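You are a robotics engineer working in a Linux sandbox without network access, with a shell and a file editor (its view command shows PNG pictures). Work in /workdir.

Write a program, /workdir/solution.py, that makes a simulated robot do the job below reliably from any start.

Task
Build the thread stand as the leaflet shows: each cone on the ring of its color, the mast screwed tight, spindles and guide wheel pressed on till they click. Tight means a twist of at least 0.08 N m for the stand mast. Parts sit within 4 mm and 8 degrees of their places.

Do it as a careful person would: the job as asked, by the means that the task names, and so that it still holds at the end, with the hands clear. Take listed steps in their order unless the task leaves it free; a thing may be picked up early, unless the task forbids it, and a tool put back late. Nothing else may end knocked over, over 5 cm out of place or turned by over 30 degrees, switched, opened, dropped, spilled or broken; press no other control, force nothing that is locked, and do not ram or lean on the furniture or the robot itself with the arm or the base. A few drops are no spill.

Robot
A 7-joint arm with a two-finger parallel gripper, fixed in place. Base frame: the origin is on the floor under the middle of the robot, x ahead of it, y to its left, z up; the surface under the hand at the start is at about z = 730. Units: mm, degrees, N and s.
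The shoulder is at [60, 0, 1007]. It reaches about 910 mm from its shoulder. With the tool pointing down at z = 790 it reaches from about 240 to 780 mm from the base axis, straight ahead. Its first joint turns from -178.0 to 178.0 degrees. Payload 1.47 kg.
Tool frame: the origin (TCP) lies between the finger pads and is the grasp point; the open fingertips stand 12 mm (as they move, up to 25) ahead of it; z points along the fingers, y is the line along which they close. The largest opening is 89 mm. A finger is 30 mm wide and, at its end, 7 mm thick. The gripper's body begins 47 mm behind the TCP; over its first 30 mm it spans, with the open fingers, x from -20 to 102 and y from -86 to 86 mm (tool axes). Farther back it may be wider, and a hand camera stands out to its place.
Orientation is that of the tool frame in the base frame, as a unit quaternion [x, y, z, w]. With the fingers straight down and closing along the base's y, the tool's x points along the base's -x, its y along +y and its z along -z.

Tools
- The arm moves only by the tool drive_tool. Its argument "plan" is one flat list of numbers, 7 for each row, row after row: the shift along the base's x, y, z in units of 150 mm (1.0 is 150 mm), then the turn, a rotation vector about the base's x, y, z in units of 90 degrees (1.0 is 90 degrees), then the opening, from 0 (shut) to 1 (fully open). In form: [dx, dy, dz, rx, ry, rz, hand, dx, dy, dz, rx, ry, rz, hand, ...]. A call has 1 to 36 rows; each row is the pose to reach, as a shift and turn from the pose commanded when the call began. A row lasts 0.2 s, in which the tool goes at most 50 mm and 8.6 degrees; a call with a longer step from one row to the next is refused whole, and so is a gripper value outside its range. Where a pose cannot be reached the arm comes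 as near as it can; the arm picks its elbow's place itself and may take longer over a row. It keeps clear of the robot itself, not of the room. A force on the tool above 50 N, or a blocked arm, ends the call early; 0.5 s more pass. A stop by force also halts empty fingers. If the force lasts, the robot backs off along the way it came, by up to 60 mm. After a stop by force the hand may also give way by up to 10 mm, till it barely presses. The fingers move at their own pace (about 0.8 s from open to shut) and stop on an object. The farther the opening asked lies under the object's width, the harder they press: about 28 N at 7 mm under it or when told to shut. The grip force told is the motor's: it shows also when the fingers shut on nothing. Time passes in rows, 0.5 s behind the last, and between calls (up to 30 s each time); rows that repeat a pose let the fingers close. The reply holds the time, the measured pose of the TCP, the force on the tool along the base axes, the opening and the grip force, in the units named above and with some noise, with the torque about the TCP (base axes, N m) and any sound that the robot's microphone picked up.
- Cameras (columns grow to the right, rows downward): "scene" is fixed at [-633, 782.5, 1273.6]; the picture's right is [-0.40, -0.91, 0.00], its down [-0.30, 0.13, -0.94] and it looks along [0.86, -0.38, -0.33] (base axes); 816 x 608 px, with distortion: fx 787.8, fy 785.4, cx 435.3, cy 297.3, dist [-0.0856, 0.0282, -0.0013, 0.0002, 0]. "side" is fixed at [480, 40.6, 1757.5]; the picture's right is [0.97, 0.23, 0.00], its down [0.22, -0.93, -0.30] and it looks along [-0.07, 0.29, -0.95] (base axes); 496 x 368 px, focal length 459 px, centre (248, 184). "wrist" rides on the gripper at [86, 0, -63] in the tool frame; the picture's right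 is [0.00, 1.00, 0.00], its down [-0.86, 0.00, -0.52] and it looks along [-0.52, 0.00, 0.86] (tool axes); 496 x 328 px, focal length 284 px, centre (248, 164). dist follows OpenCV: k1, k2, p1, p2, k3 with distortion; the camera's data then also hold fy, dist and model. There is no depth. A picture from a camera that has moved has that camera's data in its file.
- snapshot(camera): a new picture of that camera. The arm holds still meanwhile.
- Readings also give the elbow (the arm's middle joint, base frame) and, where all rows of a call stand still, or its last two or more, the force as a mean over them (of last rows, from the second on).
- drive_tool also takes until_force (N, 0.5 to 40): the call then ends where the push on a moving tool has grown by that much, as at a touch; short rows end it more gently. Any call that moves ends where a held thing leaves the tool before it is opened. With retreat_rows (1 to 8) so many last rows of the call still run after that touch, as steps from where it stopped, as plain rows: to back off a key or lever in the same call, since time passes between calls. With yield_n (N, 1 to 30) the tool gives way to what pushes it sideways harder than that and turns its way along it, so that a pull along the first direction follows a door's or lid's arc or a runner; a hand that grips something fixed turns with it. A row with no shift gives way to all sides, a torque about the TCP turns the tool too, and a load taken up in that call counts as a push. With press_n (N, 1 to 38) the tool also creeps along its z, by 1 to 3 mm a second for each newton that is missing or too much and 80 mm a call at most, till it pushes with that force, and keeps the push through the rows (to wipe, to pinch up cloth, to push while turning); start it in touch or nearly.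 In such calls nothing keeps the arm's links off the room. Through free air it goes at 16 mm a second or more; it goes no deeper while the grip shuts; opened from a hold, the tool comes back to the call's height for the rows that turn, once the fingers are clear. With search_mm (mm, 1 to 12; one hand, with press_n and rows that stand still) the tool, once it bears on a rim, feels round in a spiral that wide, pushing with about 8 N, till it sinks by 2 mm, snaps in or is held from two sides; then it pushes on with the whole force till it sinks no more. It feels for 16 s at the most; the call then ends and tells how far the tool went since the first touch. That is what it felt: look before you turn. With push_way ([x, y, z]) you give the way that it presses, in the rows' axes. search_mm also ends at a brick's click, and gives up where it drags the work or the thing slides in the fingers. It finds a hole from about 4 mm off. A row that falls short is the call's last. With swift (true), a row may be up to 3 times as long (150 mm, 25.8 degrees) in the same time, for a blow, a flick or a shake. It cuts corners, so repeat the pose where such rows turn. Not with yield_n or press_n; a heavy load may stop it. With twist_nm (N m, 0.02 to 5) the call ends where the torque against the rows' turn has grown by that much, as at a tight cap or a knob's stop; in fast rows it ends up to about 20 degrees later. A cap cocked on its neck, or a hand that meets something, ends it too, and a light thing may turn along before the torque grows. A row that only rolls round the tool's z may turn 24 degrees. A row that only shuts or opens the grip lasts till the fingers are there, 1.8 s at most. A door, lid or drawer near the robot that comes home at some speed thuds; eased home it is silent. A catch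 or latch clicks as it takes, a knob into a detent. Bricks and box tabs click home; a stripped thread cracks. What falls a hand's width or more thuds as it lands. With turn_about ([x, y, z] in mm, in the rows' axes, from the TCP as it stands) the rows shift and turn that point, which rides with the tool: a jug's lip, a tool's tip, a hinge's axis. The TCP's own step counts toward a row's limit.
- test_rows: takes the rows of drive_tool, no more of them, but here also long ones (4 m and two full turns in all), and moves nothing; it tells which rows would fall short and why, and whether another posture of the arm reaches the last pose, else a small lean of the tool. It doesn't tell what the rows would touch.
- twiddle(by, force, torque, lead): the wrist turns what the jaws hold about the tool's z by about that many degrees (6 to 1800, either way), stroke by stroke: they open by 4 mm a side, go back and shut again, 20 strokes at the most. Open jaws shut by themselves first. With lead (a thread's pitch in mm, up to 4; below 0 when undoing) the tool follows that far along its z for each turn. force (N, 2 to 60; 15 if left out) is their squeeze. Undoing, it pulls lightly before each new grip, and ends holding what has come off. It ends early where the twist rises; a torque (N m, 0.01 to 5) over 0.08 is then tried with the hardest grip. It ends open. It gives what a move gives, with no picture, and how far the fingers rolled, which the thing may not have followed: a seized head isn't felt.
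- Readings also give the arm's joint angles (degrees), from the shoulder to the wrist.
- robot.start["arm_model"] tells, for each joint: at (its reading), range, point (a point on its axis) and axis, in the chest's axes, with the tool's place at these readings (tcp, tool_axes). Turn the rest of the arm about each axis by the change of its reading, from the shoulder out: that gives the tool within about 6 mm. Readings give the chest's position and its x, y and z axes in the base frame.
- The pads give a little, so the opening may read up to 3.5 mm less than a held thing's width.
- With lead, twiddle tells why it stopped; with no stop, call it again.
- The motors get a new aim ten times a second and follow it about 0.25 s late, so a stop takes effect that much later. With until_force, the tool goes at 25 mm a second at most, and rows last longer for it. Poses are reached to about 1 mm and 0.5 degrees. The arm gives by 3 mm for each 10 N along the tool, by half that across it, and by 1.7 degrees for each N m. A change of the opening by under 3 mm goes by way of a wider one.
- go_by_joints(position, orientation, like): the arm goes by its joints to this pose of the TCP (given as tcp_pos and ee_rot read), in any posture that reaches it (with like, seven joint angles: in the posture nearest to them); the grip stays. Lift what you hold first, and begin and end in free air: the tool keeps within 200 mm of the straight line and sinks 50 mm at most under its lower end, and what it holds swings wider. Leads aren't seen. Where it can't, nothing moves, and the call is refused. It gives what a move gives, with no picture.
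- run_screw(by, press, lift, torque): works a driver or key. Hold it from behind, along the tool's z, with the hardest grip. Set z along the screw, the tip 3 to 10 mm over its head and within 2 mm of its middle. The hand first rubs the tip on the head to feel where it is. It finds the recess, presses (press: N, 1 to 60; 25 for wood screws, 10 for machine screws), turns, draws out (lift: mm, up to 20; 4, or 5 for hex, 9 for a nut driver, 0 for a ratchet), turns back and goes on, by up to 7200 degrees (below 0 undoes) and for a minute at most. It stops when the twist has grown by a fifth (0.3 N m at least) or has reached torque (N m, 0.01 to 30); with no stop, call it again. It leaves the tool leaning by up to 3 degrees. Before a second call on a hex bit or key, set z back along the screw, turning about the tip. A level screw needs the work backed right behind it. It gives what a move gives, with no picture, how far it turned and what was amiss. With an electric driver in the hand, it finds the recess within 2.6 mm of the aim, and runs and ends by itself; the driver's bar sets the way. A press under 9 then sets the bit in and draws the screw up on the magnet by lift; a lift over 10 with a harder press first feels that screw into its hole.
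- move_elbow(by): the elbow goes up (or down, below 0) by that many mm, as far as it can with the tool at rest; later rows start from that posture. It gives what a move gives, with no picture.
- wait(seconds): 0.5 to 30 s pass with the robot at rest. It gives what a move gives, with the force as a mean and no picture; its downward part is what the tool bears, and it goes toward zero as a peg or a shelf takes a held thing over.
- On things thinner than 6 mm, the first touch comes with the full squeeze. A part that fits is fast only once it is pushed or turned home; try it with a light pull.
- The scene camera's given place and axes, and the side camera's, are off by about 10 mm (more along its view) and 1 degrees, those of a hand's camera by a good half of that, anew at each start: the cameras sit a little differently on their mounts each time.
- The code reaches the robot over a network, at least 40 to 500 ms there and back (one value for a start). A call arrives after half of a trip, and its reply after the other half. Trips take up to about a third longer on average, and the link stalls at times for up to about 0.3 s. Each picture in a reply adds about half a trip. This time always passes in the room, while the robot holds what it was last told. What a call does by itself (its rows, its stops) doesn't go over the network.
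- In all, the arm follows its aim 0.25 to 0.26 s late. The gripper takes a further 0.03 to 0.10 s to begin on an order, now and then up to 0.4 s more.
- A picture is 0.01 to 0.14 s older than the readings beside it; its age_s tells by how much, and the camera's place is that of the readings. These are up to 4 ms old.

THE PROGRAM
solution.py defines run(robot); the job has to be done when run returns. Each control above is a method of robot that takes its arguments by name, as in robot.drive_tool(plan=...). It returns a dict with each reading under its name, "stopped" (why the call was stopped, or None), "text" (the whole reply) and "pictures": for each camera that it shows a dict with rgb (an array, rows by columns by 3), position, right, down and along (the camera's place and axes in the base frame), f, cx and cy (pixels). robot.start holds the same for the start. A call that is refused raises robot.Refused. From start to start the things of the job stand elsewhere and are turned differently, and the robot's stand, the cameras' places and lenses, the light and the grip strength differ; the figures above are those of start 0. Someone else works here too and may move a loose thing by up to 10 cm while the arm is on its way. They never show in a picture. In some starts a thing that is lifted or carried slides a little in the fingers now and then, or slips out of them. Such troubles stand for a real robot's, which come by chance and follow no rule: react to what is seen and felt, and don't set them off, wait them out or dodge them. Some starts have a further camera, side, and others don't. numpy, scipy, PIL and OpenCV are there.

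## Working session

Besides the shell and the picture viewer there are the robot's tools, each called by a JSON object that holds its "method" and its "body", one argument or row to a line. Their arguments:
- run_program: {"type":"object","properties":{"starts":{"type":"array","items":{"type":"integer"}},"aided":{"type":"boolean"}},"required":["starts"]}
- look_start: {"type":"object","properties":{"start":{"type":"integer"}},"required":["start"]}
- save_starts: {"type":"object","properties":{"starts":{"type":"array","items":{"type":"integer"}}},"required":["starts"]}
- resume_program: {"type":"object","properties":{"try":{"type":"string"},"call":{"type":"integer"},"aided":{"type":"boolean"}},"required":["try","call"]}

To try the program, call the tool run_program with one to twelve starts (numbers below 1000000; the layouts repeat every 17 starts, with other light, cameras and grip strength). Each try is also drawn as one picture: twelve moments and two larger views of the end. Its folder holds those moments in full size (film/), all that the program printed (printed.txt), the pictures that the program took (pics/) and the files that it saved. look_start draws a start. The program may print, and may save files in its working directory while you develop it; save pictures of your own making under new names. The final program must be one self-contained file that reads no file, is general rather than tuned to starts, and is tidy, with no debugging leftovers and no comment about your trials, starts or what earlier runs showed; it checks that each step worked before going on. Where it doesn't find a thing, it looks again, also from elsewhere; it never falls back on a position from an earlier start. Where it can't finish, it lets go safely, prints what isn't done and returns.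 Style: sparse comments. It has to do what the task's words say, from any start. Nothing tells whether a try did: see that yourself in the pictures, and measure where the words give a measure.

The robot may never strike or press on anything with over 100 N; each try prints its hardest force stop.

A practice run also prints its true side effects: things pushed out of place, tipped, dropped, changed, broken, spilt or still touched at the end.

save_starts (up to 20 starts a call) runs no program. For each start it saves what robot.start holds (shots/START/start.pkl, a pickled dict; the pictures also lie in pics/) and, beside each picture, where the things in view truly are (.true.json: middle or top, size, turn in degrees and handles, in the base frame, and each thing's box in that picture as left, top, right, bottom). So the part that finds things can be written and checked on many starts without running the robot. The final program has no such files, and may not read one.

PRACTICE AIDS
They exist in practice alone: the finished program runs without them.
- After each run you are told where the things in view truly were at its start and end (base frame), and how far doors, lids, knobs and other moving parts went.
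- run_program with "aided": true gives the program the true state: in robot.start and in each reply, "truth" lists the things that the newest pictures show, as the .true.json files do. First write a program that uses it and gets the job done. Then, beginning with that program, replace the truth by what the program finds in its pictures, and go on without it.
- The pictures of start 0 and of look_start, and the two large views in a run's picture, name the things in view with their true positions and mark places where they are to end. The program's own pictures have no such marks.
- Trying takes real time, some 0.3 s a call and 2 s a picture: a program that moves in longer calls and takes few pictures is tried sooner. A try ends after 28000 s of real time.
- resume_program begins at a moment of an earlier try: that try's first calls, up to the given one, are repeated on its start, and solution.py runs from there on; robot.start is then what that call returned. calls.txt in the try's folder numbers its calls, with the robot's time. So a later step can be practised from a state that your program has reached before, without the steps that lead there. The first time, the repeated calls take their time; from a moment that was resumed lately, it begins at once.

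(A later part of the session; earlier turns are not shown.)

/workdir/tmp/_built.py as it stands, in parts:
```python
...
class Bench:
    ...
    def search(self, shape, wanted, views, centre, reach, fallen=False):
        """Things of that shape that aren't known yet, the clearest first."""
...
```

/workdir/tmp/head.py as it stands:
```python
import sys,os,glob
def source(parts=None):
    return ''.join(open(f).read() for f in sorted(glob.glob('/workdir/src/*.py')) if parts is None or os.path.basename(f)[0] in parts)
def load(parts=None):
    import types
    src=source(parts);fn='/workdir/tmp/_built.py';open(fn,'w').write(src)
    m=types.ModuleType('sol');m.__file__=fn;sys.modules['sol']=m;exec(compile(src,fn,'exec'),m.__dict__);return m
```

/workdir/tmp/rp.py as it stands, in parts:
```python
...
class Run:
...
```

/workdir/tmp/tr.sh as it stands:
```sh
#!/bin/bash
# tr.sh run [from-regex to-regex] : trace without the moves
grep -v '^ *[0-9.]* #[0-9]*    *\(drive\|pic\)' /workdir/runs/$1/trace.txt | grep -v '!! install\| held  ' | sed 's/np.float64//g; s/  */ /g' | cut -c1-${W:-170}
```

{"method": "run_program", "body": {
  "starts": [40,43,44,45]
}}

```text
start 40: the program ran to its end; ended at 689 s after 295 calls; force stops 0; side effects: none; picture: runs/018_start40/film.png
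truly, at the start (base frame, mm): felt pad middle [281.0, 640.0, 746.0], turned -154.0 degrees; cone holder middle [224.0, 806.0, 750.0], turned -38.0 degrees; gold thread cone middle [186.0, 344.0, 777.0], turned -142.0 degrees; cone retainer middle [378.0, 233.0, 748.0], turned -125.0 degrees; felt pad middle [118.0, 619.0, 746.0], turned -35.0 degrees; cone holder middle [217.0, 586.0, 761.0], turned -111.0 degrees; green thread cone middle [209.0, 728.0, 783.0], turned 115.0 degrees; cone retainer middle [412.0, 171.0, 748.0], turned 133.0 degrees; felt pad middle [120.0, 465.0, 746.0], turned -45.0 degrees; cone holder middle [132.0, 753.0, 761.0], turned 103.0 degrees; blue thread cone middle [-25.0, 488.0, 753.0], turned -45.0 degrees; cone retainer middle [333.0, 190.0, 737.0], turned 161.0 degrees; cone spindle middle [430.0, 359.0, 810.0], turned -45.0 degrees; cone spindle middle [396.0, 325.0, 810.0], turned -45.0 degrees; cone spindle middle [362.0, 291.0, 810.0], turned -45.0 degrees; stand mast middle [492.0, 421.0, 836.0], turned -45.0 degrees
truly, at the end (base frame, mm): felt pad middle [281.0, 640.0, 746.0], turned -154.0 degrees; cone holder middle [224.0, 806.0, 750.0], turned -38.0 degrees; gold thread cone middle [186.0, 344.0, 777.0], turned -142.0 degrees; cone retainer middle [378.0, 233.0, 748.0], turned -125.0 degrees; felt pad middle [118.0, 619.0, 746.0], turned -35.0 degrees; cone holder middle [217.0, 586.0, 761.0], turned -111.0 degrees; green thread cone middle [209.0, 728.0, 783.0], turned 115.0 degrees; cone retainer middle [412.0, 171.0, 748.0], turned 133.0 degrees; felt pad middle [120.0, 465.0, 746.0], turned -45.0 degrees; cone holder middle [132.0, 753.0, 761.0], turned 103.0 degrees; blue thread cone middle [-25.0, 488.0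, 753.0], turned -45.0 degrees; cone retainer middle [333.0, 190.0, 737.0], turned 161.0 degrees; cone spindle middle [405.0, 581.0, 757.0], turned 25.0 degrees; cone spindle middle [351.0, 421.0, 815.0], turned -4.0 degrees; cone spindle middle [377.0, 518.0, 815.0], turned -62.0 degrees; stand mast middle [492.0, 421.0, 836.0], turned -45.0 degrees
Trying again: the spindle slipped out of the fingers.
Trying again: the spindle slipped out of the fingers.
Trying again: the spindle isn't where it was.
Trying again: the spindle isn't where it was.
Trying again: the spindle isn't where it was.
Trying again: the spindle isn't where it was.
Trying again: the spindle isn't where it was.
Trying again: the spindle isn't where it was.
Not finished: the spindle wasn't found. Still to be fitted: spindle, felt pad, felt pad, felt pad, cone holder, cone holder, cone holder, blue cone, green cone, gold cone, retainer, retainer, retainer, mast, guide wheel.

start 43: the program ran to its end; ended at 1362 s after 664 calls; force stops 0; side effects: none; picture: runs/018_start43/film.png
truly, at the start (base frame, mm): felt pad middle [43.0, 491.0, 735.0], turned -64.0 degrees; cone holder middle [138.0, 456.0, 761.0], turned -61.0 degrees; gold thread cone middle [222.0, 816.0, 777.0], turned -88.0 degrees; cone retainer middle [525.0, 148.0, 744.0], turned 74.0 degrees; felt pad middle [199.0, 576.0, 746.0], turned 25.0 degrees; cone holder middle [284.0, 307.0, 761.0], turned -172.0 degrees; green thread cone middle [166.0, 737.0, 783.0], turned -45.0 degrees; cone retainer middle [460.0, 134.0, 748.0], turned -136.0 degrees; felt pad middle [8.0, 569.0, 746.0], turned -130.0 degrees; cone holder middle [190.0, 327.0, 750.0], turned -164.0 degrees; blue thread cone middle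 [50.0, 653.0, 783.0], turned -29.0 degrees; cone retainer middle [490.0, 228.0, 748.0], turned 47.0 degrees; cone spindle middle [430.0, 359.0, 810.0], turned -45.0 degrees; cone spindle middle [396.0, 325.0, 810.0], turned -45.0 degrees; cone spindle middle [362.0, 291.0, 810.0], turned -45.0 degrees; stand mast middle [492.0, 421.0, 836.0], turned -45.0 degrees
truly, at the end (base frame, mm): felt pad middle [43.0, 491.0, 735.0], turned -64.0 degrees; cone holder middle [138.0, 456.0, 761.0], turned -61.0 degrees; gold thread cone middle [222.0, 816.0, 777.0], turned -88.0 degrees; cone retainer middle [526.0, 148.0, 744.0], turned 74.0 degrees; felt pad middle [199.0, 576.0, 746.0], turned 25.0 degrees; cone holder middle [284.0, 306.0, 761.0], turned -172.0 degrees; green thread cone middle [166.0, 737.0, 783.0], turned -45.0 degrees; cone retainer middle [460.0, 134.0, 748.0], turned -136.0 degrees; felt pad middle [8.0, 569.0, 746.0], turned -130.0 degrees; cone holder middle [190.0, 327.0, 750.0], turned -164.0 degrees; blue thread cone middle [50.0, 653.0, 783.0], turned -29.0 degrees; cone retainer middle [490.0, 228.0, 748.0], turned 47.0 degrees; cone spindle middle [318.0, 351.0, 758.0], turned -96.0 degrees; cone spindle middle [351.0, 421.0, 815.0], turned -34.0 degrees; cone spindle middle [377.0, 518.0, 815.0], turned 9.0 degrees; stand mast middle [492.0, 421.0, 836.0], turned -45.0 degrees
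Trying again: the spindle slipped out of the fingers.
Trying again: the spindle slipped out of the fingers.
Trying again: the spindle isn't where it was.
Trying again: the hand can't get at the spindle.
Trying again: the spindle isn't where it was.
Trying again: the hand can't get at the spindle.
Trying again: the spindle isn't where it was.
Not finished: the spindle wasn't found. Still to be fitted: spindle, felt pad, felt pad, felt pad, cone holder, cone holder, cone holder, blue cone, green cone, gold cone, retainer, retainer, retainer, mast, guide wheel.

start 44: the program ran to its end; ended at 1645 s after 1110 calls; force stops 0; side effects: none; picture: runs/018_start44/film.png
truly, at the start (base frame, mm): felt pad middle [230.0, 391.0, 742.0], turned 169.0 degrees; cone holder middle [149.0, 471.0, 750.0], turned 66.0 degrees; gold thread cone middle [408.0, 705.0, 777.0], turned 58.0 degrees; cone retainer middle [349.0, 328.0, 748.0], turned 57.0 degrees; felt pad middle [296.0, 552.0, 746.0], turned -45.0 degrees; cone holder middle [218.0, 567.0, 761.0], turned 132.0 degrees; green thread cone middle [306.0, 713.0, 783.0], turned -39.0 degrees; cone retainer middle [487.0, 118.0, 737.0], turned 62.0 degrees; felt pad middle [356.0, 493.0, 746.0], turned -45.0 degrees; cone holder middle [316.0, 286.0, 750.0], turned -1.0 degrees; blue thread cone middle [361.0, 614.0, 783.0], turned -45.0 degrees; cone retainer middle [406.0, 252.0, 748.0], turned 76.0 degrees; cone spindle middle [571.0, 288.0, 810.0], turned -45.0 degrees; cone spindle middle [537.0, 254.0, 810.0], turned -45.0 degrees; cone spindle middle [504.0, 221.0, 810.0], turned -45.0 degrees; stand mast middle [633.0, 350.0, 836.0], turned -45.0 degrees
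truly, at the end (base frame, mm): felt pad middle [491.0, 350.0, 774.0], turned -170.0 degrees; cone holder middle [149.0, 471.0, 750.0], turned 66.0 degrees; gold thread cone middle [409.0, 705.0, 777.0], turned 57.0 degrees; cone retainer middle [349.0, 328.0, 748.0], turned 57.0 degrees; felt pad middle [519.0, 447.0, 766.0], turned -83.0 degrees; cone holder middle [218.0, 567.0, 761.0], turned 132.0 degrees; green thread cone middle [306.0, 714.0, 783.0], turned -39.0 degrees; cone retainer middle [487.0, 118.0, 737.0], turned 62.0 degrees; felt pad middle [491.0, 386.0, 776.0], turned -8.0 degrees; cone holder middle [316.0, 286.0, 750.0], turned -1.0 degrees; blue thread cone middle [361.0, 615.0, 783.0], turned -45.0 degrees; cone retainer middle [406.0, 252.0, 748.0], turned 76.0 degrees; cone spindle middle [422.0, 421.0, 815.0], turned 117.0 degrees; cone spindle middle [519.0, 447.0, 815.0], turned -10.0 degrees; cone spindle middle [493.0, 350.0, 815.0], turned -42.0 degrees; stand mast middle [633.0, 350.0, 836.0], turned -45.0 degrees
Trying again: the spindle slipped out of the fingers.
Trying again: the spindle slipped out of the fingers.
Trying again: the fingers didn't close on the spindle as they should.
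Trying again: the spindle slipped out of the fingers.
Trying again: the spindle didn't go onto its place.
Trying again: the spindle didn't go onto its place.
Trying again: the spindle didn't go onto its place.
Trying again: the spindle didn't go onto its place.
Trying again: the spindle slipped out of the fingers.
Trying again: the fingers didn't close on the felt pad as they should.
Trying again: the felt pad slipped out of the fingers.
Trying again: the felt pad isn't where it was.
Not finished: the felt pad wasn't found. Still to be fitted: felt pad, cone holder, cone holder, cone holder, blue cone, green cone, gold cone, retainer, retainer, retainer, mast, guide wheel.

start 45: the program ran to its end; ended at 519 s after 353 calls; force stops 0; side effects: cones holder1 on the floor; picture: runs/018_start45/film.png
truly, at the start (base frame, mm): felt pad middle [182.0, 515.0, 746.0], turned -105.0 degrees; cone holder middle [363.0, 305.0, 761.0], turned 136.0 degrees; gold thread cone middle [405.0, 475.0, 783.0], turned 124.0 degrees; cone retainer middle [472.0, 160.0, 744.0], turned 121.0 degrees; felt pad middle [313.0, 416.0, 746.0], turned -41.0 degrees; cone holder middle [365.0, 235.0, 743.0], turned -11.0 degrees; green thread cone middle [388.0, 720.0, 772.0], turned 92.0 degrees; cone retainer middle [446.0, 231.0, 748.0], turned 33.0 degrees; felt pad middle [270.0, 330.0, 735.0], turned -41.0 degrees; cone holder middle [195.0, 402.0, 750.0], turned 73.0 degrees; blue thread cone middle [397.0, 579.0, 783.0], turned -45.0 degrees; cone retainer middle [546.0, 105.0, 748.0], turned -56.0 degrees; cone spindle middle [607.0, 253.0, 810.0], turned -45.0 degrees; cone spindle middle [573.0, 219.0, 810.0], turned -45.0 degrees; cone spindle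 middle [539.0, 185.0, 810.0], turned -45.0 degrees; stand mast middle [668.0, 315.0, 836.0], turned -45.0 degrees
truly, at the end (base frame, mm): felt pad middle [554.0, 412.0, 766.0], turned -105.0 degrees; cone holder middle [528.0, 316.0, 791.0], turned 108.0 degrees; gold thread cone middle [405.0, 475.0, 783.0], turned 124.0 degrees; cone retainer middle [472.0, 160.0, 744.0], turned 120.0 degrees; felt pad middle [457.0, 385.0, 766.0], turned -58.0 degrees; cone holder middle [608.0, -279.0, 20.0], turned 6.0 degrees; green thread cone middle [388.0, 720.0, 772.0], turned 92.0 degrees; cone retainer middle [446.0, 231.0, 748.0], turned 33.0 degrees; felt pad middle [527.0, 315.0, 766.0], turned -40.0 degrees; cone holder middle [554.0, 412.0, 791.0], turned 88.0 degrees; blue thread cone middle [397.0, 579.0, 783.0], turned -45.0 degrees; cone retainer middle [546.0, 105.0, 748.0], turned -56.0 degrees; cone spindle middle [457.0, 386.0, 815.0], turned -15.0 degrees; cone spindle middle [528.0, 315.0, 815.0], turned -33.0 degrees; cone spindle middle [554.0, 412.0, 815.0], turned -64.0 degrees; stand mast middle [668.0, 315.0, 836.0], turned -45.0 degrees
Trying again: the felt pad slipped out of the fingers.
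Trying again: the felt pad slipped out of the fingers.
Trying again: the cone holder slipped out of the fingers.
Not finished: the cone holder wasn't found. Still to be fitted: cone holder, blue cone, green cone, gold cone, retainer, retainer, retainer, mast, guide wheel.
```

```bash
cd /workdir; for s in 40 43; do echo "=== $s"; W=175 tmp/tr.sh 018_start$s | awk '/install 0/,0' | grep -v "installed\|identify.*False" | head -60; done
```

```text
=== 40
 105.2 #49 ==== install 0 spindle
 110.5 #52 inspected spindle [430.4 358.9 744.0] tilt 0.0@-143 mid [430.4 358.9 810.5]
 122.7 #58 picked spindle cost 0.9 width 9.4 gap 9.7 tool tilt 0 [0.2 -0.0 123.7] lean -0.2
 122.7 #61 DROPPED spindle row 10 of 11 [377.2, 519.2, 906.9] 0.0
 141.5 #70 confirm False lift -0.9 lost True
 141.5 #70 ==== install 0 spindle
 141.5 #70 LOST spindle [378.0 519.1 747.1] tilt 0.4@-88
 166.7 #79 inspected spindle [362.3 291.3 744.0] tilt 0.0@-87 mid [362.3 291.3 810.5]
 179.4 #85 picked spindle cost 0.7 width 9.4 gap 10.3 tool tilt 0 [0.4 0.0 123.8] lean -0.1
 183.9 #88 measured [0.3 0.3 123.8] lean -0.0
 194.5 #94 confirm True lift -0.5 lost False
 194.5 #94 ==== install 1 spindle
 198.7 #97 inspected spindle [396.3 324.9 744.0] tilt 0.0@-101 mid [396.3 324.9 810.5]
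 209.4 #102 picked spindle cost 0.7 width 9.4 gap 9.9 tool tilt 0 [-0.0 -0.0 123.3] lean 0.0
 209.4 #105 DROPPED spindle row 4 of 11 [387.5, 348.9, 981.0] 0.1
 217.3 #107 ==== install 1 spindle
 217.3 #107 LOST spindle [387.1 348.5 857.7] tilt 0.3@47
 248.0 #116 !! inspect Setback the spindle isn't where it was
 248.0 #116 !! inspect Setback the spindle isn't where it was
 252.4 #117 ==== install 1 spindle
 252.4 #117 LOST spindle [384.7 313.8 764.3] tilt 91.0@46
 278.3 #126 !! inspect Setback the spindle isn't where it was
 278.3 #126 !! inspect Setback the spindle isn't where it was
 282.1 #127 ==== install 1 spindle
 282.1 #127 LOST spindle [384.5 314.8 764.3] tilt 91.0@46
 308.1 #136 !! inspect Setback the spindle isn't where it was
 308.1 #136 !! inspect Setback the spindle isn't where it was
 312.0 #137 ==== install 1 spindle
 312.0 #137 LOST spindle [384.3 314.8 764.3] tilt 91.0@46
 338.8 #146 !! inspect Setback the spindle isn't where it was
 338.8 #146 !! inspect Setback the spindle isn't where it was
 343.0 #147 ==== install 1 spindle
 343.0 #147 LOST spindle [384.5 314.8 764.3] tilt 91.0@46
 369.4 #156 !! inspect Setback the spindle isn't where it was
 369.4 #156 !! inspect Setback the spindle isn't where it was
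 373.3 #157 ==== install 1 spindle
 373.3 #157 LOST spindle [384.3 315.1 764.3] tilt 91.0@46
 400.6 #166 !! inspect Setback the spindle isn't where it was
 400.6 #166 !! inspect Setback the spindle isn't where it was
 404.1 #167 ==== install 1 spindle
 404.1 #167 LOST spindle [384.4 314.8 764.3] tilt 91.0@46
 429.7 #176 inspected spindle [385.4 313.8 764.3] tilt 91.0@46 mid [430.7 362.4 763.1]
 441.7 #181 picked spindle cost 16.3 width 9.4 gap 10.0 tool tilt 45 [-102.4 0.0 21.8] lean 90.2
 448.2 #184 measured [-102.3 -0.1 25.5] lean 88.1
 459.9 #192 measured [-102.4 -0.1 25.4] lean 88.1
 467.2 #196 measured [-102.4 -0.1 25.1] lean 88.2
 477.9 #203 measured [-102.5 -0.1 24.8] lean 88.4
 488.3 #209 confirm True lift -0.5 lost False
 488.3 #209 ==== install 2 spindle
 493.8 #211 go_by 0 unwind<travel<look<survey [365.4, 405.3, 1066.3] F [-0.3, -0.3, 0.2] gap 0.0 J3 1 J7 -128 
 506.7 #219 go_by 0 unwind<travel<look<survey [31.1, 515.8, 1029.5] F [1.0, 0.7, 0.4] gap 0.0 J3 1 J7 0 
 656.8 #294 !! catch_up Unfinished the spindle wasn't found
 656.8 #294 !! catch_up Unfinished the spindle wasn't found
 688.8 #295 cpu 332.693279647
=== 43
 89.4 #47 ==== install 0 spindle
 93.8 #50 inspected spindle [362.4 291.1 744.0] tilt 0.0@-50 mid [362.4 291.1 810.5]
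 103.6 #55 picked spindle cost 0.9 width 9.4 gap 10.1 tool tilt 0 [0.7 0.0 123.5] lean -0.2
 103.6 #58 DROPPED spindle row 3 of 15 [362.5, 291.4, 1018.7] 0.1
 109.7 #60 ==== install 0 spindle
 109.7 #60 LOST spindle [362.4 291.8 895.2] tilt 0.1@-20
 117.7 #66 identify ['spindle'] {} True [('spindle', '[362.3 290.8 744.0] tilt 0.0@-134', np.float32(0.75))]
 123.1 #69 inspected spindle [362.3 290.4 744.0] tilt 0.0@-114 mid [362.3 290.4 810.5]
 134.6 #75 picked spindle cost 1.0 width 9.4 gap 10.2 tool tilt 0 [-0.4 -0.0 123.6] lean 0.1
 139.0 #78 measured [0.1 -0.1 123.5] lean -0.2
 148.4 #84 confirm True lift -0.5 lost False
 148.4 #84 ==== install 1 spindle
 151.4 #87 inspected spindle [430.3 358.9 744.0] tilt 0.0@-2 mid [430.3 358.9 810.5]
 161.6 #92 picked spindle cost 0.9 width 9.4 gap 9.9 tool tilt 0 [0.4 -0.0 123.0] lean -0.2
 161.6 #95 DROPPED spindle row 7 of 11 [352.8, 420.5, 986.5] 0.0
 177.5 #104 confirm False lift 10.4 lost True
 177.5 #104 ==== install 1 spindle
 177.5 #104 LOST spindle [350.4 420.1 758.4] tilt 0.8@45
 185.9 #109 go_by 0 unwind<travel<look<catch_up [342.1, 447.3, 1027.3] F [0.1, -0.5, 0.1] gap 0.0 J3 2 J7 -57 
 202.1 #115 inspected spindle [396.7 324.6 744.0] tilt 0.0@-101 mid [396.7 324.6 810.5]
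 211.3 #120 picked spindle cost 0.5 width 9.4 gap 9.8 tool tilt 0 [0.2 -0.0 122.9] lean -0.1
 214.1 #123 measured [-0.2 -0.2 122.9] lean 0.2
 226.5 #133 confirm True lift -0.5 lost False
 226.5 #133 ==== install 2 spindle
 364.5 #214 identify ['spindle'] {'fallen': True} True [('spindle', '[255.0 307.5 748.3] tilt 91.0@37', np.float32(0.46))]
 399.0 #217 !! inspect Setback the spindle isn't where it was
 399.0 #217 !! inspect Setback the spindle isn't where it was
 402.2 #218 ==== install 2 spindle
 402.2 #218 LOST spindle [255.0 307.5 748.3] tilt 91.0@37
 557.5 #305 identify ['spindle'] {'fallen': True} True [('spindle', '[533.2 159.8 737.3] tilt 91.0@44', np.float32(0.46))]
 557.5 #305 !! choose Setback the hand can't get at the spindle
 589.5 #306 ==== install 2 spindle
 589.5 #306 LOST spindle [533.2 159.8 737.3] tilt 91.0@44
 749.2 #393 identify ['spindle'] {'fallen': True} True [('spindle', '[254.8 307.1 748.3] tilt 91.0@38', np.float32(0.47))]
 783.6 #396 !! inspect Setback the spindle isn't where it was
 783.6 #396 !! inspect Setback the spindle isn't where it was
 786.6 #397 ==== install 2 spindle
 786.6 #397 LOST spindle [254.8 307.1 748.3] tilt 91.0@38
 943.5 #484 identify ['spindle'] {'fallen': True} True [('spindle', '[532.1 160.3 737.3] tilt 91.0@44', np.float32(0.47))]
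 943.5 #484 !! choose Setback the hand can't get at the spindle
 975.5 #485 ==== install 2 spindle
 975.5 #485 LOST spindle [532.1 160.3 737.3] tilt 91.0@44
1136.4 #572 identify ['spindle'] {'fallen': True} True [('spindle', '[254.2 306.5 748.3] tilt 91.0@38', np.float32(0.5))]
1170.7 #575 !! inspect Setback the spindle isn't where it was
1170.7 #575 !! inspect Setback the spindle isn't where it was
1173.6 #576 ==== install 2 spindle
1173.6 #576 LOST spindle [254.2 306.5 748.3] tilt 91.0@38
1330.9 #663 !! catch_up Unfinished the spindle wasn't found
1330.9 #663 !! catch_up Unfinished the spindle wasn't found
1362.3 #664 cpu 1266.660333882
```

```bash
cd /workdir/tmp && cat > sh.py <<'E'
# sh.py scale cols run:n ... : pictures side by side
from rp import *
sc,cols=float(sys.argv[1]),int(sys.argv[2]);ims=[];R={}
for a in sys.argv[3:]:
    name,ns=a.split(':');r=R.setdefault(name,Run(name))
    for n in ns.split(','):
        if n.startswith('c'):
            n=[int(m.group(2)) for l in r.trace if (m:=re.search(r'#(\d+) +pic (\d+) ',l)) and int(m.group(1))>=int(n[1:])][0]
        im=cv2.resize(cv2.imread(r.files[int(n)]),None,fx=sc,fy=sc,interpolation=cv2.INTER_CUBIC);cv2.putText(im,f'{name[-2:]}:{n}',(4,16),0,.55,(0,0,255),2);ims.append(im)
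while len(ims)%cols: ims.append(ims[0]*0)
cv2.imwrite('o.jpg',np.vstack([np.hstack(ims[i:i+cols]) for i in range(0,len(ims),cols)]))
E
python3 sh.py 1 3 018_start40:c74,c76,c111,c113,c116,c176 018_start43:c107,c112,c217; grep -n "identify" ../runs/018_start40/trace.txt | head -4 | cut -c1-200;  grep -n "identify" ../runs/018_start43/trace.txt | head -5 | cut -c1-200
```

```text
32:  64.0 #42 identify ['blue cone', 'gold cone', 'green cone', 'cone holder', 'felt pad', 'mast', 'spindle', 'guide wheel', 'retainer'] {} True [('retainer', '[333.0 190.9 730.0] tilt 0.0@98', 0.62)]
83: 153.0 #76 identify ['spindle'] {} False [('retainer', '[333.0 190.9 730.0] tilt 0.0@98', 0.62)]
84: 153.0 #76 identify ['spindle'] {'fallen': True} False [('retainer', '[333.0 190.9 730.0] tilt 0.0@98', 0.62)]
125: 229.0 #113 identify ['spindle'] {} False [('retainer', '[333.0 190.9 730.0] tilt 0.0@98', 0.62)]
30:  48.7 #40 identify ['blue cone', 'gold cone', 'green cone', 'cone holder', 'felt pad', 'mast', 'spindle', 'guide wheel', 'retainer'] {} True [('retainer', '[522.2 151.2 738.1] tilt 45.5@-47', np.f
74: 117.7 #66 identify ['spindle'] {} True [('spindle', '[362.3 290.8 744.0] tilt 0.0@-134', np.float32(0.75))]
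123: 190.9 #112 identify ['spindle'] {} False [('spindle', '[377.2 517.9 747.5] tilt 0.0@0', np.float32(0.75))]
124: 190.9 #112 identify ['spindle'] {'fallen': True} False [('spindle', '[377.2 517.9 747.5] tilt 0.0@0', np.float32(0.75))]
168: 253.3 #160 identify ['spindle'] {'fallen': True} False [('spindle', '[377.2 517.9 747.5] tilt 0.0@0', np.float32(0.75))]
```

View /workdir/tmp/o.jpg

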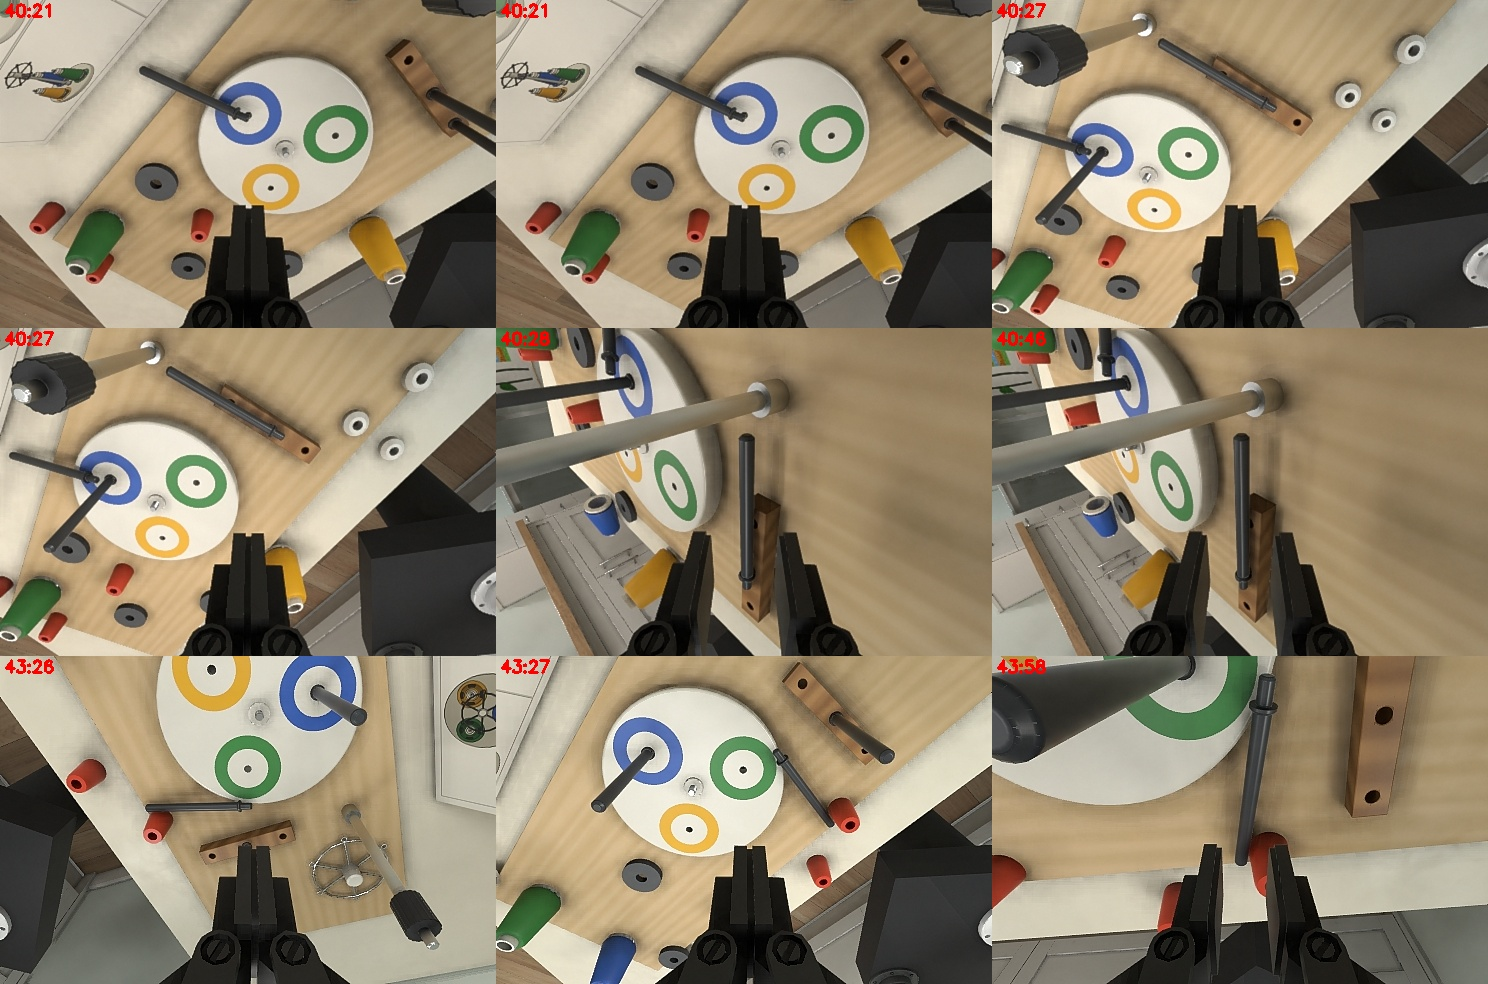

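```bash
cd /workdir && for s in 44 45; do echo "=== $s"; W=165 tmp/tr.sh 018_start$s | awk '/install 0/,0' | grep -v "installed\|identify.*False\|measured\|go_by" | uniq | head -90; done
```

```text
=== 44
 88.3 #46 ==== install 0 spindle
 92.3 #49 inspected spindle [503.7 220.4 744.0] tilt 0.0@-74 mid [503.7 220.4 810.5]
 103.4 #56 picked spindle cost 0.8 width 9.4 gap 10.0 tool tilt 0 [-0.9 -0.0 123.3] lean 0.2
 103.4 #59 DROPPED spindle row 6 of 16 [514.1, 257.0, 1044.0] 0.1
 110.4 #61 ==== install 0 spindle
 110.4 #61 LOST spindle [514.5 256.0 920.7] tilt 0.4@137
 118.1 #67 identify ['spindle'] {'fallen': True} True [('spindle', '[399.2 332.9 748.3] tilt 91.0@-49', np.float32(0.5))]
 131.0 #70 inspected spindle [537.3 254.3 744.0] tilt 0.0@99 mid [537.3 254.3 810.5]
 141.5 #76 picked spindle cost 0.7 width 9.4 gap 10.0 tool tilt 0 [0.4 0.0 123.0] lean 0.0
 157.0 #89 confirm True lift -0.5 lost False
 157.0 #89 ==== install 1 spindle
 160.4 #92 inspected spindle [571.4 288.3 744.0] tilt 0.0@-96 mid [571.4 288.3 810.5]
 172.0 #99 picked spindle cost 0.6 width 9.4 gap 9.5 tool tilt 0 [-0.2 -0.0 123.1] lean 0.3
 172.0 #102 DROPPED spindle row 3 of 10 [573.0, 288.7, 976.4] 0.0
 177.9 #104 ==== install 1 spindle
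 177.9 #104 LOST spindle [573.6 288.2 853.3] tilt 0.3@98
 201.3 #113 inspected spindle [398.6 331.4 743.1] tilt 83.3@-46 mid [443.8 283.2 750.8]
 216.0 #125 !! pick Setback the fingers didn't close on the spindle as they should
 217.8 #126 ==== install 1 spindle
 217.8 #126 LOST spindle [398.6 331.4 743.1] tilt 83.3@-46
 229.0 #132 identify ['spindle'] {'fallen': True} True [('spindle', '[572.3 284.1 764.3] tilt 91.0@-136', np.float32(0.55))]
 245.4 #135 inspected spindle [503.9 217.1 748.3] tilt 91.0@132 mid [459. 266.1 747.1]
 259.8 #141 picked spindle cost 13.9 width 9.4 gap 10.1 tool tilt 15 [-67.7 0.0 43.9] lean 75.0
 277.0 #152 confirm False lift 0.2 lost True
 277.0 #152 ==== install 1 spindle
 277.0 #152 LOST spindle [493.1 350.7 748.2] tilt 0.5@-149
 286.5 #158 identify ['spindle'] {'fallen': True} True [('spindle', '[505.8 338.6 768.3] tilt 91.0@134', np.float32(0.63))]
 303.5 #161 inspected spindle [505.7 338.6 768.3] tilt 91.0@134 mid [458.7 385.6 767.1]
 313.9 #168 picked spindle cost 11.9 width 9.4 gap 9.9 tool tilt 0 [-112.5 -0.0 21.6] lean 90.0
 432.1 #258 ==== install 1 spindle
 545.0 #345 ==== install 1 spindle
 696.3 #462 ==== install 1 spindle
 837.5 #567 ==== install 1 spindle
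 981.3 #677 confirm True lift 1.0 lost False
 981.3 #677 ==== install 2 spindle
 988.6 #680 inspected spindle [570.0 286.0 764.3] tilt 91.0@-135 mid [522.8 239.2 763.1]
 998.1 #685 picked spindle cost 11.3 width 9.4 gap 9.7 tool tilt 31 [96.8 0.0 77.8] lean -60.1
 998.1 #688 DROPPED spindle row 19 of 29 [450.0, 410.8, 990.5] 0.0
1015.7 #697 confirm False lift 0.7 lost True
1015.7 #697 ==== install 2 spindle
1015.7 #697 LOST spindle [420.0 419.4 748.7] tilt 1.0@54
1025.4 #703 identify ['spindle'] {'fallen': True} True [('spindle', '[511.9 282.7 768.3] tilt 91.0@116', np.float32(0.47))]
1041.4 #706 inspected spindle [453.7 400.3 768.3] tilt 91.0@-64 mid [482.9 340.6 767.1]
1061.6 #712 picked spindle cost 9.3 width 9.4 gap 10.1 tool tilt 61 [57.7 0.0 113.8] lean -30.1
1088.6 #733 confirm True lift -0.5 lost False
1088.6 #733 ==== install 3 felt pad
1092.4 #736 inspected felt pad [355.5 492.8 741.0] tilt 0.0@-12 mid [355.5 492.8 746. ]
1102.6 #742 !! pick Setback the fingers didn't close on the felt pad as they should
1104.3 #743 ==== install 3 felt pad
1104.3 #743 LOST felt pad [355.5 492.8 741.0] tilt 0.0@-12
1112.1 #749 identify ['felt pad'] {} True [('felt pad', '[407.6 543.9 741.0] tilt 0.0@117', 0.7)]
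1116.6 #752 inspected felt pad [296.9 552.2 741.0] tilt 0.0@-100 mid [296.9 552.2 746. ]
1127.4 #760 picked felt pad cost 2.9 width 54.0 gap 53.7 tool tilt 0 [-1.0 0.0 24.9] lean -0.0
1141.4 #770 confirm True lift -1.5 lost False
1141.4 #770 ==== install 4 felt pad
1145.2 #773 inspected felt pad [407.7 544.0 741.0] tilt 0.0@-92 mid [407.7 544. 746. ]
1154.1 #779 picked felt pad cost 3.2 width 54.0 gap 53.5 tool tilt 0 [0.7 -0.0 23.7] lean 0.0
1154.1 #782 DROPPED felt pad row 11 of 11 [491.5, 354.4, 928.3] 0.1
1173.1 #791 confirm False lift 17.3 lost True
1173.1 #791 ==== install 4 felt pad
1173.1 #791 LOST felt pad [492.4 350.2 778.3] tilt 0.1@69
1183.6 #797 identify ['felt pad'] {} True [('felt pad', '[486.9 384.6 770.1] tilt 20.4@-65', (0.69))]
1191.6 #800 inspected felt pad [230.7 392.0 736.2] tilt 15.3@-135 mid [229.8 391.1 741. ]
1203.7 #807 picked felt pad cost 5.3 width 54.0 gap 53.5 tool tilt 15 [0.7 -0.0 24.6] lean 0.0
1226.5 #822 confirm False lift 7.7 lost False
1226.5 #822 ==== install 4 felt pad
1239.5 #829 picked felt pad cost 10.2 width 54.0 gap 53.7 tool tilt 44 [4.9 -0.0 24.5] lean -45.0
1266.0 #847 confirm False lift 5.7 lost False
1266.0 #847 ==== install 4 felt pad
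1279.7 #853 picked felt pad cost 15.3 width 54.0 gap 54.4 tool tilt 60 [-15.0 -0.0 22.5] lean 60.1
1305.3 #871 confirm False lift 6.2 lost False
1305.3 #871 ==== install 4 felt pad
1320.1 #879 picked felt pad cost 11.6 width 54.0 gap 53.5 tool tilt 30 [-3.7 0.0 25.9] lean 30.0
1343.2 #898 confirm False lift 4.3 lost False
1343.2 #898 ==== install 4 felt pad
1357.8 #905 picked felt pad cost 15.2 width 54.0 gap 54.1 tool tilt 60 [-14.7 0.0 21.5] lean 60.3
1386.1 #922 confirm False lift 5.9 lost False
1386.1 #922 ==== install 4 felt pad
1402.3 #930 picked felt pad cost 15.5 width 54.0 gap 53.6 tool tilt 60 [-15.0 -0.0 21.9] lean 59.8
1428.2 #948 confirm False lift 6.7 lost False
1428.2 #948 ==== install 4 felt pad
1441.7 #955 picked felt pad cost 10.2 width 54.0 gap 54.6 tool tilt 45 [4.7 0.0 24.4] lean -44.8
1468.8 #974 confirm False lift 4.8 lost False
1468.8 #974 ==== install 4 felt pad
1481.9 #979 picked felt pad cost 15.4 width 54.0 gap 54.9 tool tilt 60 [-14.7 0.0 22.1] lean 59.8
1508.2 #998 confirm False lift 4.4 lost False
1508.2 #998 ==== install 4 felt pad
1521.9 #1004 picked felt pad cost 15.4 width 54.0 gap 54.4 tool tilt 60 [-14.6 -0.0 23.1] lean 60.0
1538.5 #1016 confirm True lift 0.5 lost False
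1538.5 #1016 ==== install 5 felt pad
=== 45
 90.2 #48 ==== install 0 spindle
 94.8 #51 inspected spindle [538.6 185.0 744.0] tilt 0.0@3 mid [538.6 185. 810.5]
 105.5 #57 picked spindle cost 0.8 width 9.4 gap 10.1 tool tilt 0 [-0.7 -0.0 123.0] lean 0.1
 118.5 #66 confirm True lift -0.5 lost False
 118.5 #66 ==== install 1 spindle
 122.0 #69 inspected spindle [572.9 219.0 744.0] tilt 0.0@69 mid [572.9 219. 810.5]
 131.8 #74 picked spindle cost 0.6 width 9.4 gap 10.3 tool tilt 0 [0.8 0.0 123.3] lean -0.1
 131.8 #77 DROPPED spindle row 10 of 10 [528.8, 314.3, 905.2] 9.6
 169.3 #105 confirm True lift -1.0 lost False
 169.3 #105 ==== install 2 spindle
 172.9 #108 inspected spindle [606.6 252.7 744.0] tilt 0.0@78 mid [606.6 252.7 810.5]
 183.2 #113 picked spindle cost 0.6 width 9.4 gap 10.2 tool tilt 0 [0.2 0.0 122.7] lean 0.1
 196.8 #123 confirm True lift -0.5 lost False
 196.8 #123 ==== install 3 felt pad
 201.7 #126 inspected felt pad [181.8 515.3 741.0] tilt 0.0@41 mid [181.8 515.3 746. ]
 211.0 #131 picked felt pad cost 3.0 width 54.0 gap 53.7 tool tilt 0 [0.2 0.0 24.8] lean -0.1
 224.9 #140 confirm True lift 1.5 lost False
 224.9 #140 ==== install 4 felt pad
 229.1 #143 inspected felt pad [313.2 416.4 741.0] tilt 0.0@85 mid [313.2 416.4 746. ]
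 238.8 #149 picked felt pad cost 3.1 width 54.0 gap 53.7 tool tilt 0 [0.4 0.0 24.6] lean 0.1
 238.8 #152 DROPPED felt pad row 8 of 12 [427.5, 378.9, 933.7] 0.2
 246.7 #154 ==== install 4 felt pad
 246.7 #154 LOST felt pad [427.8 378.7 909.1] tilt 0.3@9
 256.7 #160 identify ['felt pad'] {} True [('felt pad', '[388.9 399.1 741.0] tilt 0.0@-149', 0.63)]
 261.9 #163 inspected felt pad [270.5 330.2 730.0] tilt 0.0@14 mid [270.5 330.2 735. ]
 271.2 #169 picked felt pad cost 3.3 width 54.0 gap 53.4 tool tilt 0 [-0.0 0.0 24.5] lean -0.1
 285.1 #178 confirm True lift 1.0 lost False
 285.1 #178 ==== install 5 felt pad
 289.9 #181 inspected felt pad [388.9 398.8 741.0] tilt 0.0@26 mid [388.9 398.8 746. ]
 299.6 #186 picked felt pad cost 8.6 width 54.0 gap 54.1 tool tilt 0 [9.8 0.0 24.6] lean -0.1
 299.6 #189 DROPPED felt pad row 1 of 8 [379.2, 397.1, 830.0] 0.0
 306.1 #191 ==== install 5 felt pad
 306.1 #191 LOST felt pad [388.6 399.8 805.4] tilt 0.2@-74
 315.8 #197 identify ['felt pad'] {} True [('felt pad', '[388.3 398.7 741.0] tilt 0.0@-164', 0.6)]
 321.1 #200 inspected felt pad [388.3 398.8 741.0] tilt 0.0@28 mid [388.3 398.8 746. ]
 330.2 #205 picked felt pad cost 8.6 width 54.0 gap 53.9 tool tilt 0 [10.1 -0.0 25.0] lean 0.1
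 342.8 #214 confirm True lift -0.5 lost False
 342.8 #214 ==== install 6 cone holder
 346.6 #217 inspected cone holder [194.3 402.5 730.0] tilt 0.0@-25 mid [194.3 402.5 750. ]
 355.9 #223 picked cone holder cost 2.1 width 27.1 gap 27.7 tool tilt 0 [0.5 0.0 39.4] lean 0.1
 370.6 #232 confirm True lift -1.0 lost False
 370.6 #232 ==== install 7 cone holder
 374.9 #235 inspected cone holder [362.8 304.4 741.0] tilt 0.0@-45 mid [362.8 304.4 761. ]
 383.8 #241 picked cone holder cost 1.9 width 27.1 gap 27.7 tool tilt 0 [-0.6 0.0 38.9] lean 0.1
 397.3 #250 confirm True lift -0.5 lost False
 397.3 #250 ==== install 8 cone holder
 406.5 #253 inspected cone holder [379.1 249.0 744.7] tilt 95.0@-136 mid [364.7 235.1 743. ]
 424.0 #260 picked cone holder cost 13.6 width 26.6 gap 27.4 tool tilt 20 [27.1 0.0 29.6] lean -75.0
 424.0 #263 DROPPED cone holder row 11 of 28 [346.3, 240.7, 871.3] 0.0
 432.0 #265 ==== install 8 cone holder
 432.0 #265 LOST cone holder [356.4 265.3 841.2] tilt 71.4@-96
 517.8 #352 !! catch_up Unfinished the cone holder wasn't found
 519.3 #353 cpu 90.01226862
```

```bash
cd /workdir && awk '/#135 inspected/,/#152 confirm/' runs/018_start44/trace.txt | cut -c1-210; awk '/#168 picked/,/#215 /' runs/018_start44/trace.txt | cut -c1-170 | grep -v "held\|pic \|rise"; cd tmp; python3 sh.py 1 3 018_start44:c135,c161,c171,c177,c797,c822
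```

```text
 245.4 #135 inspected spindle [503.9 217.1 748.3] tilt 91.0@132 mid [459.  266.1 747.1]
 253.3 #137    drive 24  follow<travel<pick<fetch [450.9, 273.8, 855.7] F [0.2, 0.4, 0.1] gap 27.0 J3 17 J7 -67  
 254.9 #138    drive 5  follow<travel<pick<fetch [450.1, 272.0, 796.1] F [0.1, 0.1, -0.5] gap 27.0 J3 16 J7 -66  
 256.8 #139    drive 4 {'until_force': 5} follow<lower<pick<fetch [451.4, 273.9, 771.6] F [-0.4, 0.2, 0.0] gap 27.0 J3 14 J7 -63  
 258.2 #140    drive 2  set_opening<pick<fetch<install [451.8, 274.0, 771.8] F [0.1, 0.1, 0.9] gap 10.1 J3 14 J7 -63  
 259.8 #141    drive 5  follow<move<rise<pick [451.3, 275.4, 800.6] F [-0.5, 0.1, 0.0] gap 10.1 J3 16 J7 -67  
 259.8 #141 picked spindle cost 13.9 width 9.4 gap 10.1 tool tilt 15 [-67.7 0.0 43.9] lean 75.0
 264.8 #143    drive 21  follow<travel<deliver<install [510.4, 333.2, 859.6] F [0.0, -0.3, 0.0] gap 0.1 J3 31 J7 -127  
 266.2 #144    drive 2  set_opening<check_grip<travel<deliver [510.5, 333.2, 860.4] F [-0.1, -0.4, -0.8] gap 28.0 J3 31 J7 -127  
 267.6 #145    drive 4  follow<move<rise<install [510.3, 333.7, 930.7] F [-0.5, 0.8, -0.6] gap 28.0 J3 33 J7 -122  
 267.6 #146   pic 29 picture<confirm<install<persist
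 271.9 #148    drive 16  follow<travel<look<confirm [495.6, 342.2, 958.3] F [-0.1, 0.8, 0.6] gap 0.0 J3 19 J7 -57  
 271.9 #149   pic 30 picture<look<confirm<install
 277.0 #151    drive 20  follow<travel<look<confirm [484.2, 351.1, 959.4] F [-0.6, 0.5, 0.1] gap 0.0 J3 7 J7 61  
 277.0 #152   pic 31 picture<look<confirm<install
 277.0 #152 confirm False lift 0.2 lost True
 313.9 #168 picked spindle cost 11.9 width 9.4 gap 9.9 tool tilt 0 [-112.5 -0.0 21.6] lean 90.0
 318.8 #170    drive 21  follow<travel<deliver<install [506.6, 335.1, 895.1] F [0.2, 0.6, 0.2] gap 9.9 J3 39 J7 -124  
 318.8 #171 measured [-112.0 0.1 31.3] lean 85.8
 320.8 #173    drive 4  follow<travel<deliver<install [508.8, 334.3, 897.3] F [0.2, 0.4, -0.5] gap 9.9 J3 38 J7 -123  
 320.8 #174 measured [-112.2 0.4 30.1] lean 86.4
 322.8 #175    drive 5 {'until_force': 4} follow<move<enter<deliver [509.5, 333.7, 878.4] F [0.1, 0.1, 0.4] gap 9.9 J3 38 J7 -124  
 323.7 #176    drive 1  follow<align<enter<deliver [508.6, 334.3, 878.4] F [-0.5, -0.8, 0.7] gap 9.9 J3 38 J7 -125  
 324.5 #177    drive 1  follow<align<enter<deliver [508.3, 334.0, 878.7] F [0.4, 0.6, -0.3] gap 9.9 J3 38 J7 -125  
 327.1 #178    drive 10 {'press_n': 8} press<push<enter<deliver [509.0, 334.4, 874.9] F [-0.3, -0.5, 7.8] gap 9.9 J3 38 J7 -125  
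 328.9 #180 measured [-111.9 0.4 33.2] lean 84.8
 330.7 #181    drive 4 {'until_force': 4} follow<move<enter<deliver [506.7, 334.3, 879.7] F [0.3, -0.6, -0.1] gap 9.4 J3 38 J7 -124  
 331.5 #182    drive 1  follow<align<enter<deliver [508.6, 335.1, 879.9] F [-0.5, -0.4, 0.4] gap 9.4 J3 38 J7 -124  
 332.3 #183    drive 1  follow<align<enter<deliver [508.5, 334.1, 879.8] F [0.1, 0.0, 0.6] gap 9.4 J3 38 J7 -124  
 334.9 #184    drive 10 {'press_n': 8} press<push<enter<deliver [508.3, 334.9, 875.1] F [-0.6, -1.1, 8.0] gap 9.8 J3 38 J7 -124  
 336.7 #186 measured [-112.0 0.3 32.7] lean 85.0
 338.6 #187    drive 4 {'until_force': 4} follow<move<enter<deliver [509.9, 332.5, 880.3] F [-0.4, -0.1, 0.3] gap 9.7 J3 38 J7 -124  
 339.5 #188    drive 1  follow<align<enter<deliver [509.6, 333.3, 880.0] F [0.2, -0.9, 0.0] gap 9.7 J3 38 J7 -124  
 342.1 #189    drive 10 {'press_n': 8} press<push<enter<deliver [509.7, 333.7, 874.9] F [-1.0, 0.3, 9.3] gap 9.9 J3 38 J7 -124  
 343.9 #191 measured [-112.2 0.2 31.4] lean 85.6
 345.8 #192    drive 4 {'until_force': 4} follow<move<enter<deliver [507.9, 335.9, 879.6] F [0.7, 0.2, -0.1] gap 9.8 J3 38 J7 -124  
 346.6 #193    drive 1  follow<align<enter<deliver [507.4, 336.0, 879.1] F [0.3, 0.2, 0.8] gap 9.8 J3 38 J7 -124  
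 347.3 #194    drive 1  follow<align<enter<deliver [507.3, 336.1, 879.1] F [0.0, 0.3, -0.2] gap 9.8 J3 38 J7 -124  
 348.1 #195    drive 1  follow<align<enter<deliver [507.3, 336.1, 879.2] F [0.0, 0.1, -0.4] gap 9.8 J3 38 J7 -124  
 348.9 #196    drive 1  follow<align<enter<deliver [507.1, 335.0, 879.2] F [-0.3, 0.7, -0.7] gap 9.8 J3 38 J7 -124  
 351.5 #197    drive 10 {'press_n': 8} press<push<enter<deliver [507.5, 335.5, 874.9] F [-0.2, 0.1, 6.5] gap 9.8 J3 38 J7 -124  
 353.4 #199 measured [-112.4 0.2 30.1] lean 86.2
 355.2 #200    drive 4 {'until_force': 4} follow<move<enter<deliver [510.6, 334.7, 878.9] F [-0.6, -1.5, -0.1] gap 9.8 J3 38 J7 -124  
 355.9 #201    drive 1  follow<align<enter<deliver [509.1, 335.2, 878.4] F [-0.8, -0.2, -0.6] gap 9.8 J3 39 J7 -124  
 358.6 #202    drive 10 {'press_n': 8} press<push<enter<deliver [510.4, 335.4, 874.8] F [-0.4, -1.5, 7.8] gap 10.1 J3 38 J7 -124  
 360.4 #204 measured [-112.4 0.2 29.8] lean 86.4
 362.2 #205    drive 4 {'until_force': 4} follow<move<enter<deliver [507.8, 333.1, 878.7] F [0.0, 0.3, -0.6] gap 9.6 J3 39 J7 -124  
 363.0 #206    drive 1  follow<align<enter<deliver [506.7, 332.1, 878.8] F [-0.1, 0.1, -1.0] gap 9.6 J3 39 J7 -125  
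 365.6 #207    drive 10 {'press_n': 8} press<push<enter<deliver [506.8, 333.1, 874.4] F [-0.1, -1.2, 7.8] gap 10.0 J3 39 J7 -125  
 367.4 #209 measured [-112.5 0.2 29.4] lean 86.5
 369.3 #210    drive 4 {'until_force': 4} follow<move<enter<deliver [508.6, 332.1, 878.0] F [1.0, 0.7, -0.1] gap 9.4 J3 39 J7 -124  
 370.1 #211    drive 1  follow<align<enter<deliver [509.7, 332.0, 879.0] F [-0.2, 0.0, 0.2] gap 9.4 J3 39 J7 -124  
 370.9 #212    drive 1  follow<align<enter<deliver [509.6, 333.2, 878.9] F [-0.3, -0.7, -1.0] gap 9.4 J3 39 J7 -124  
 371.7 #213    drive 1  follow<align<enter<deliver [509.7, 332.0, 878.9] F [0.4, 0.5, 0.4] gap 9.4 J3 39 J7 -124  
 374.3 #214    drive 10 {'press_n': 8} press<push<enter<deliver [510.3, 333.0, 874.5] F [-0.3, -0.8, 8.9] gap 9.9 J3 39 J7 -124  
```

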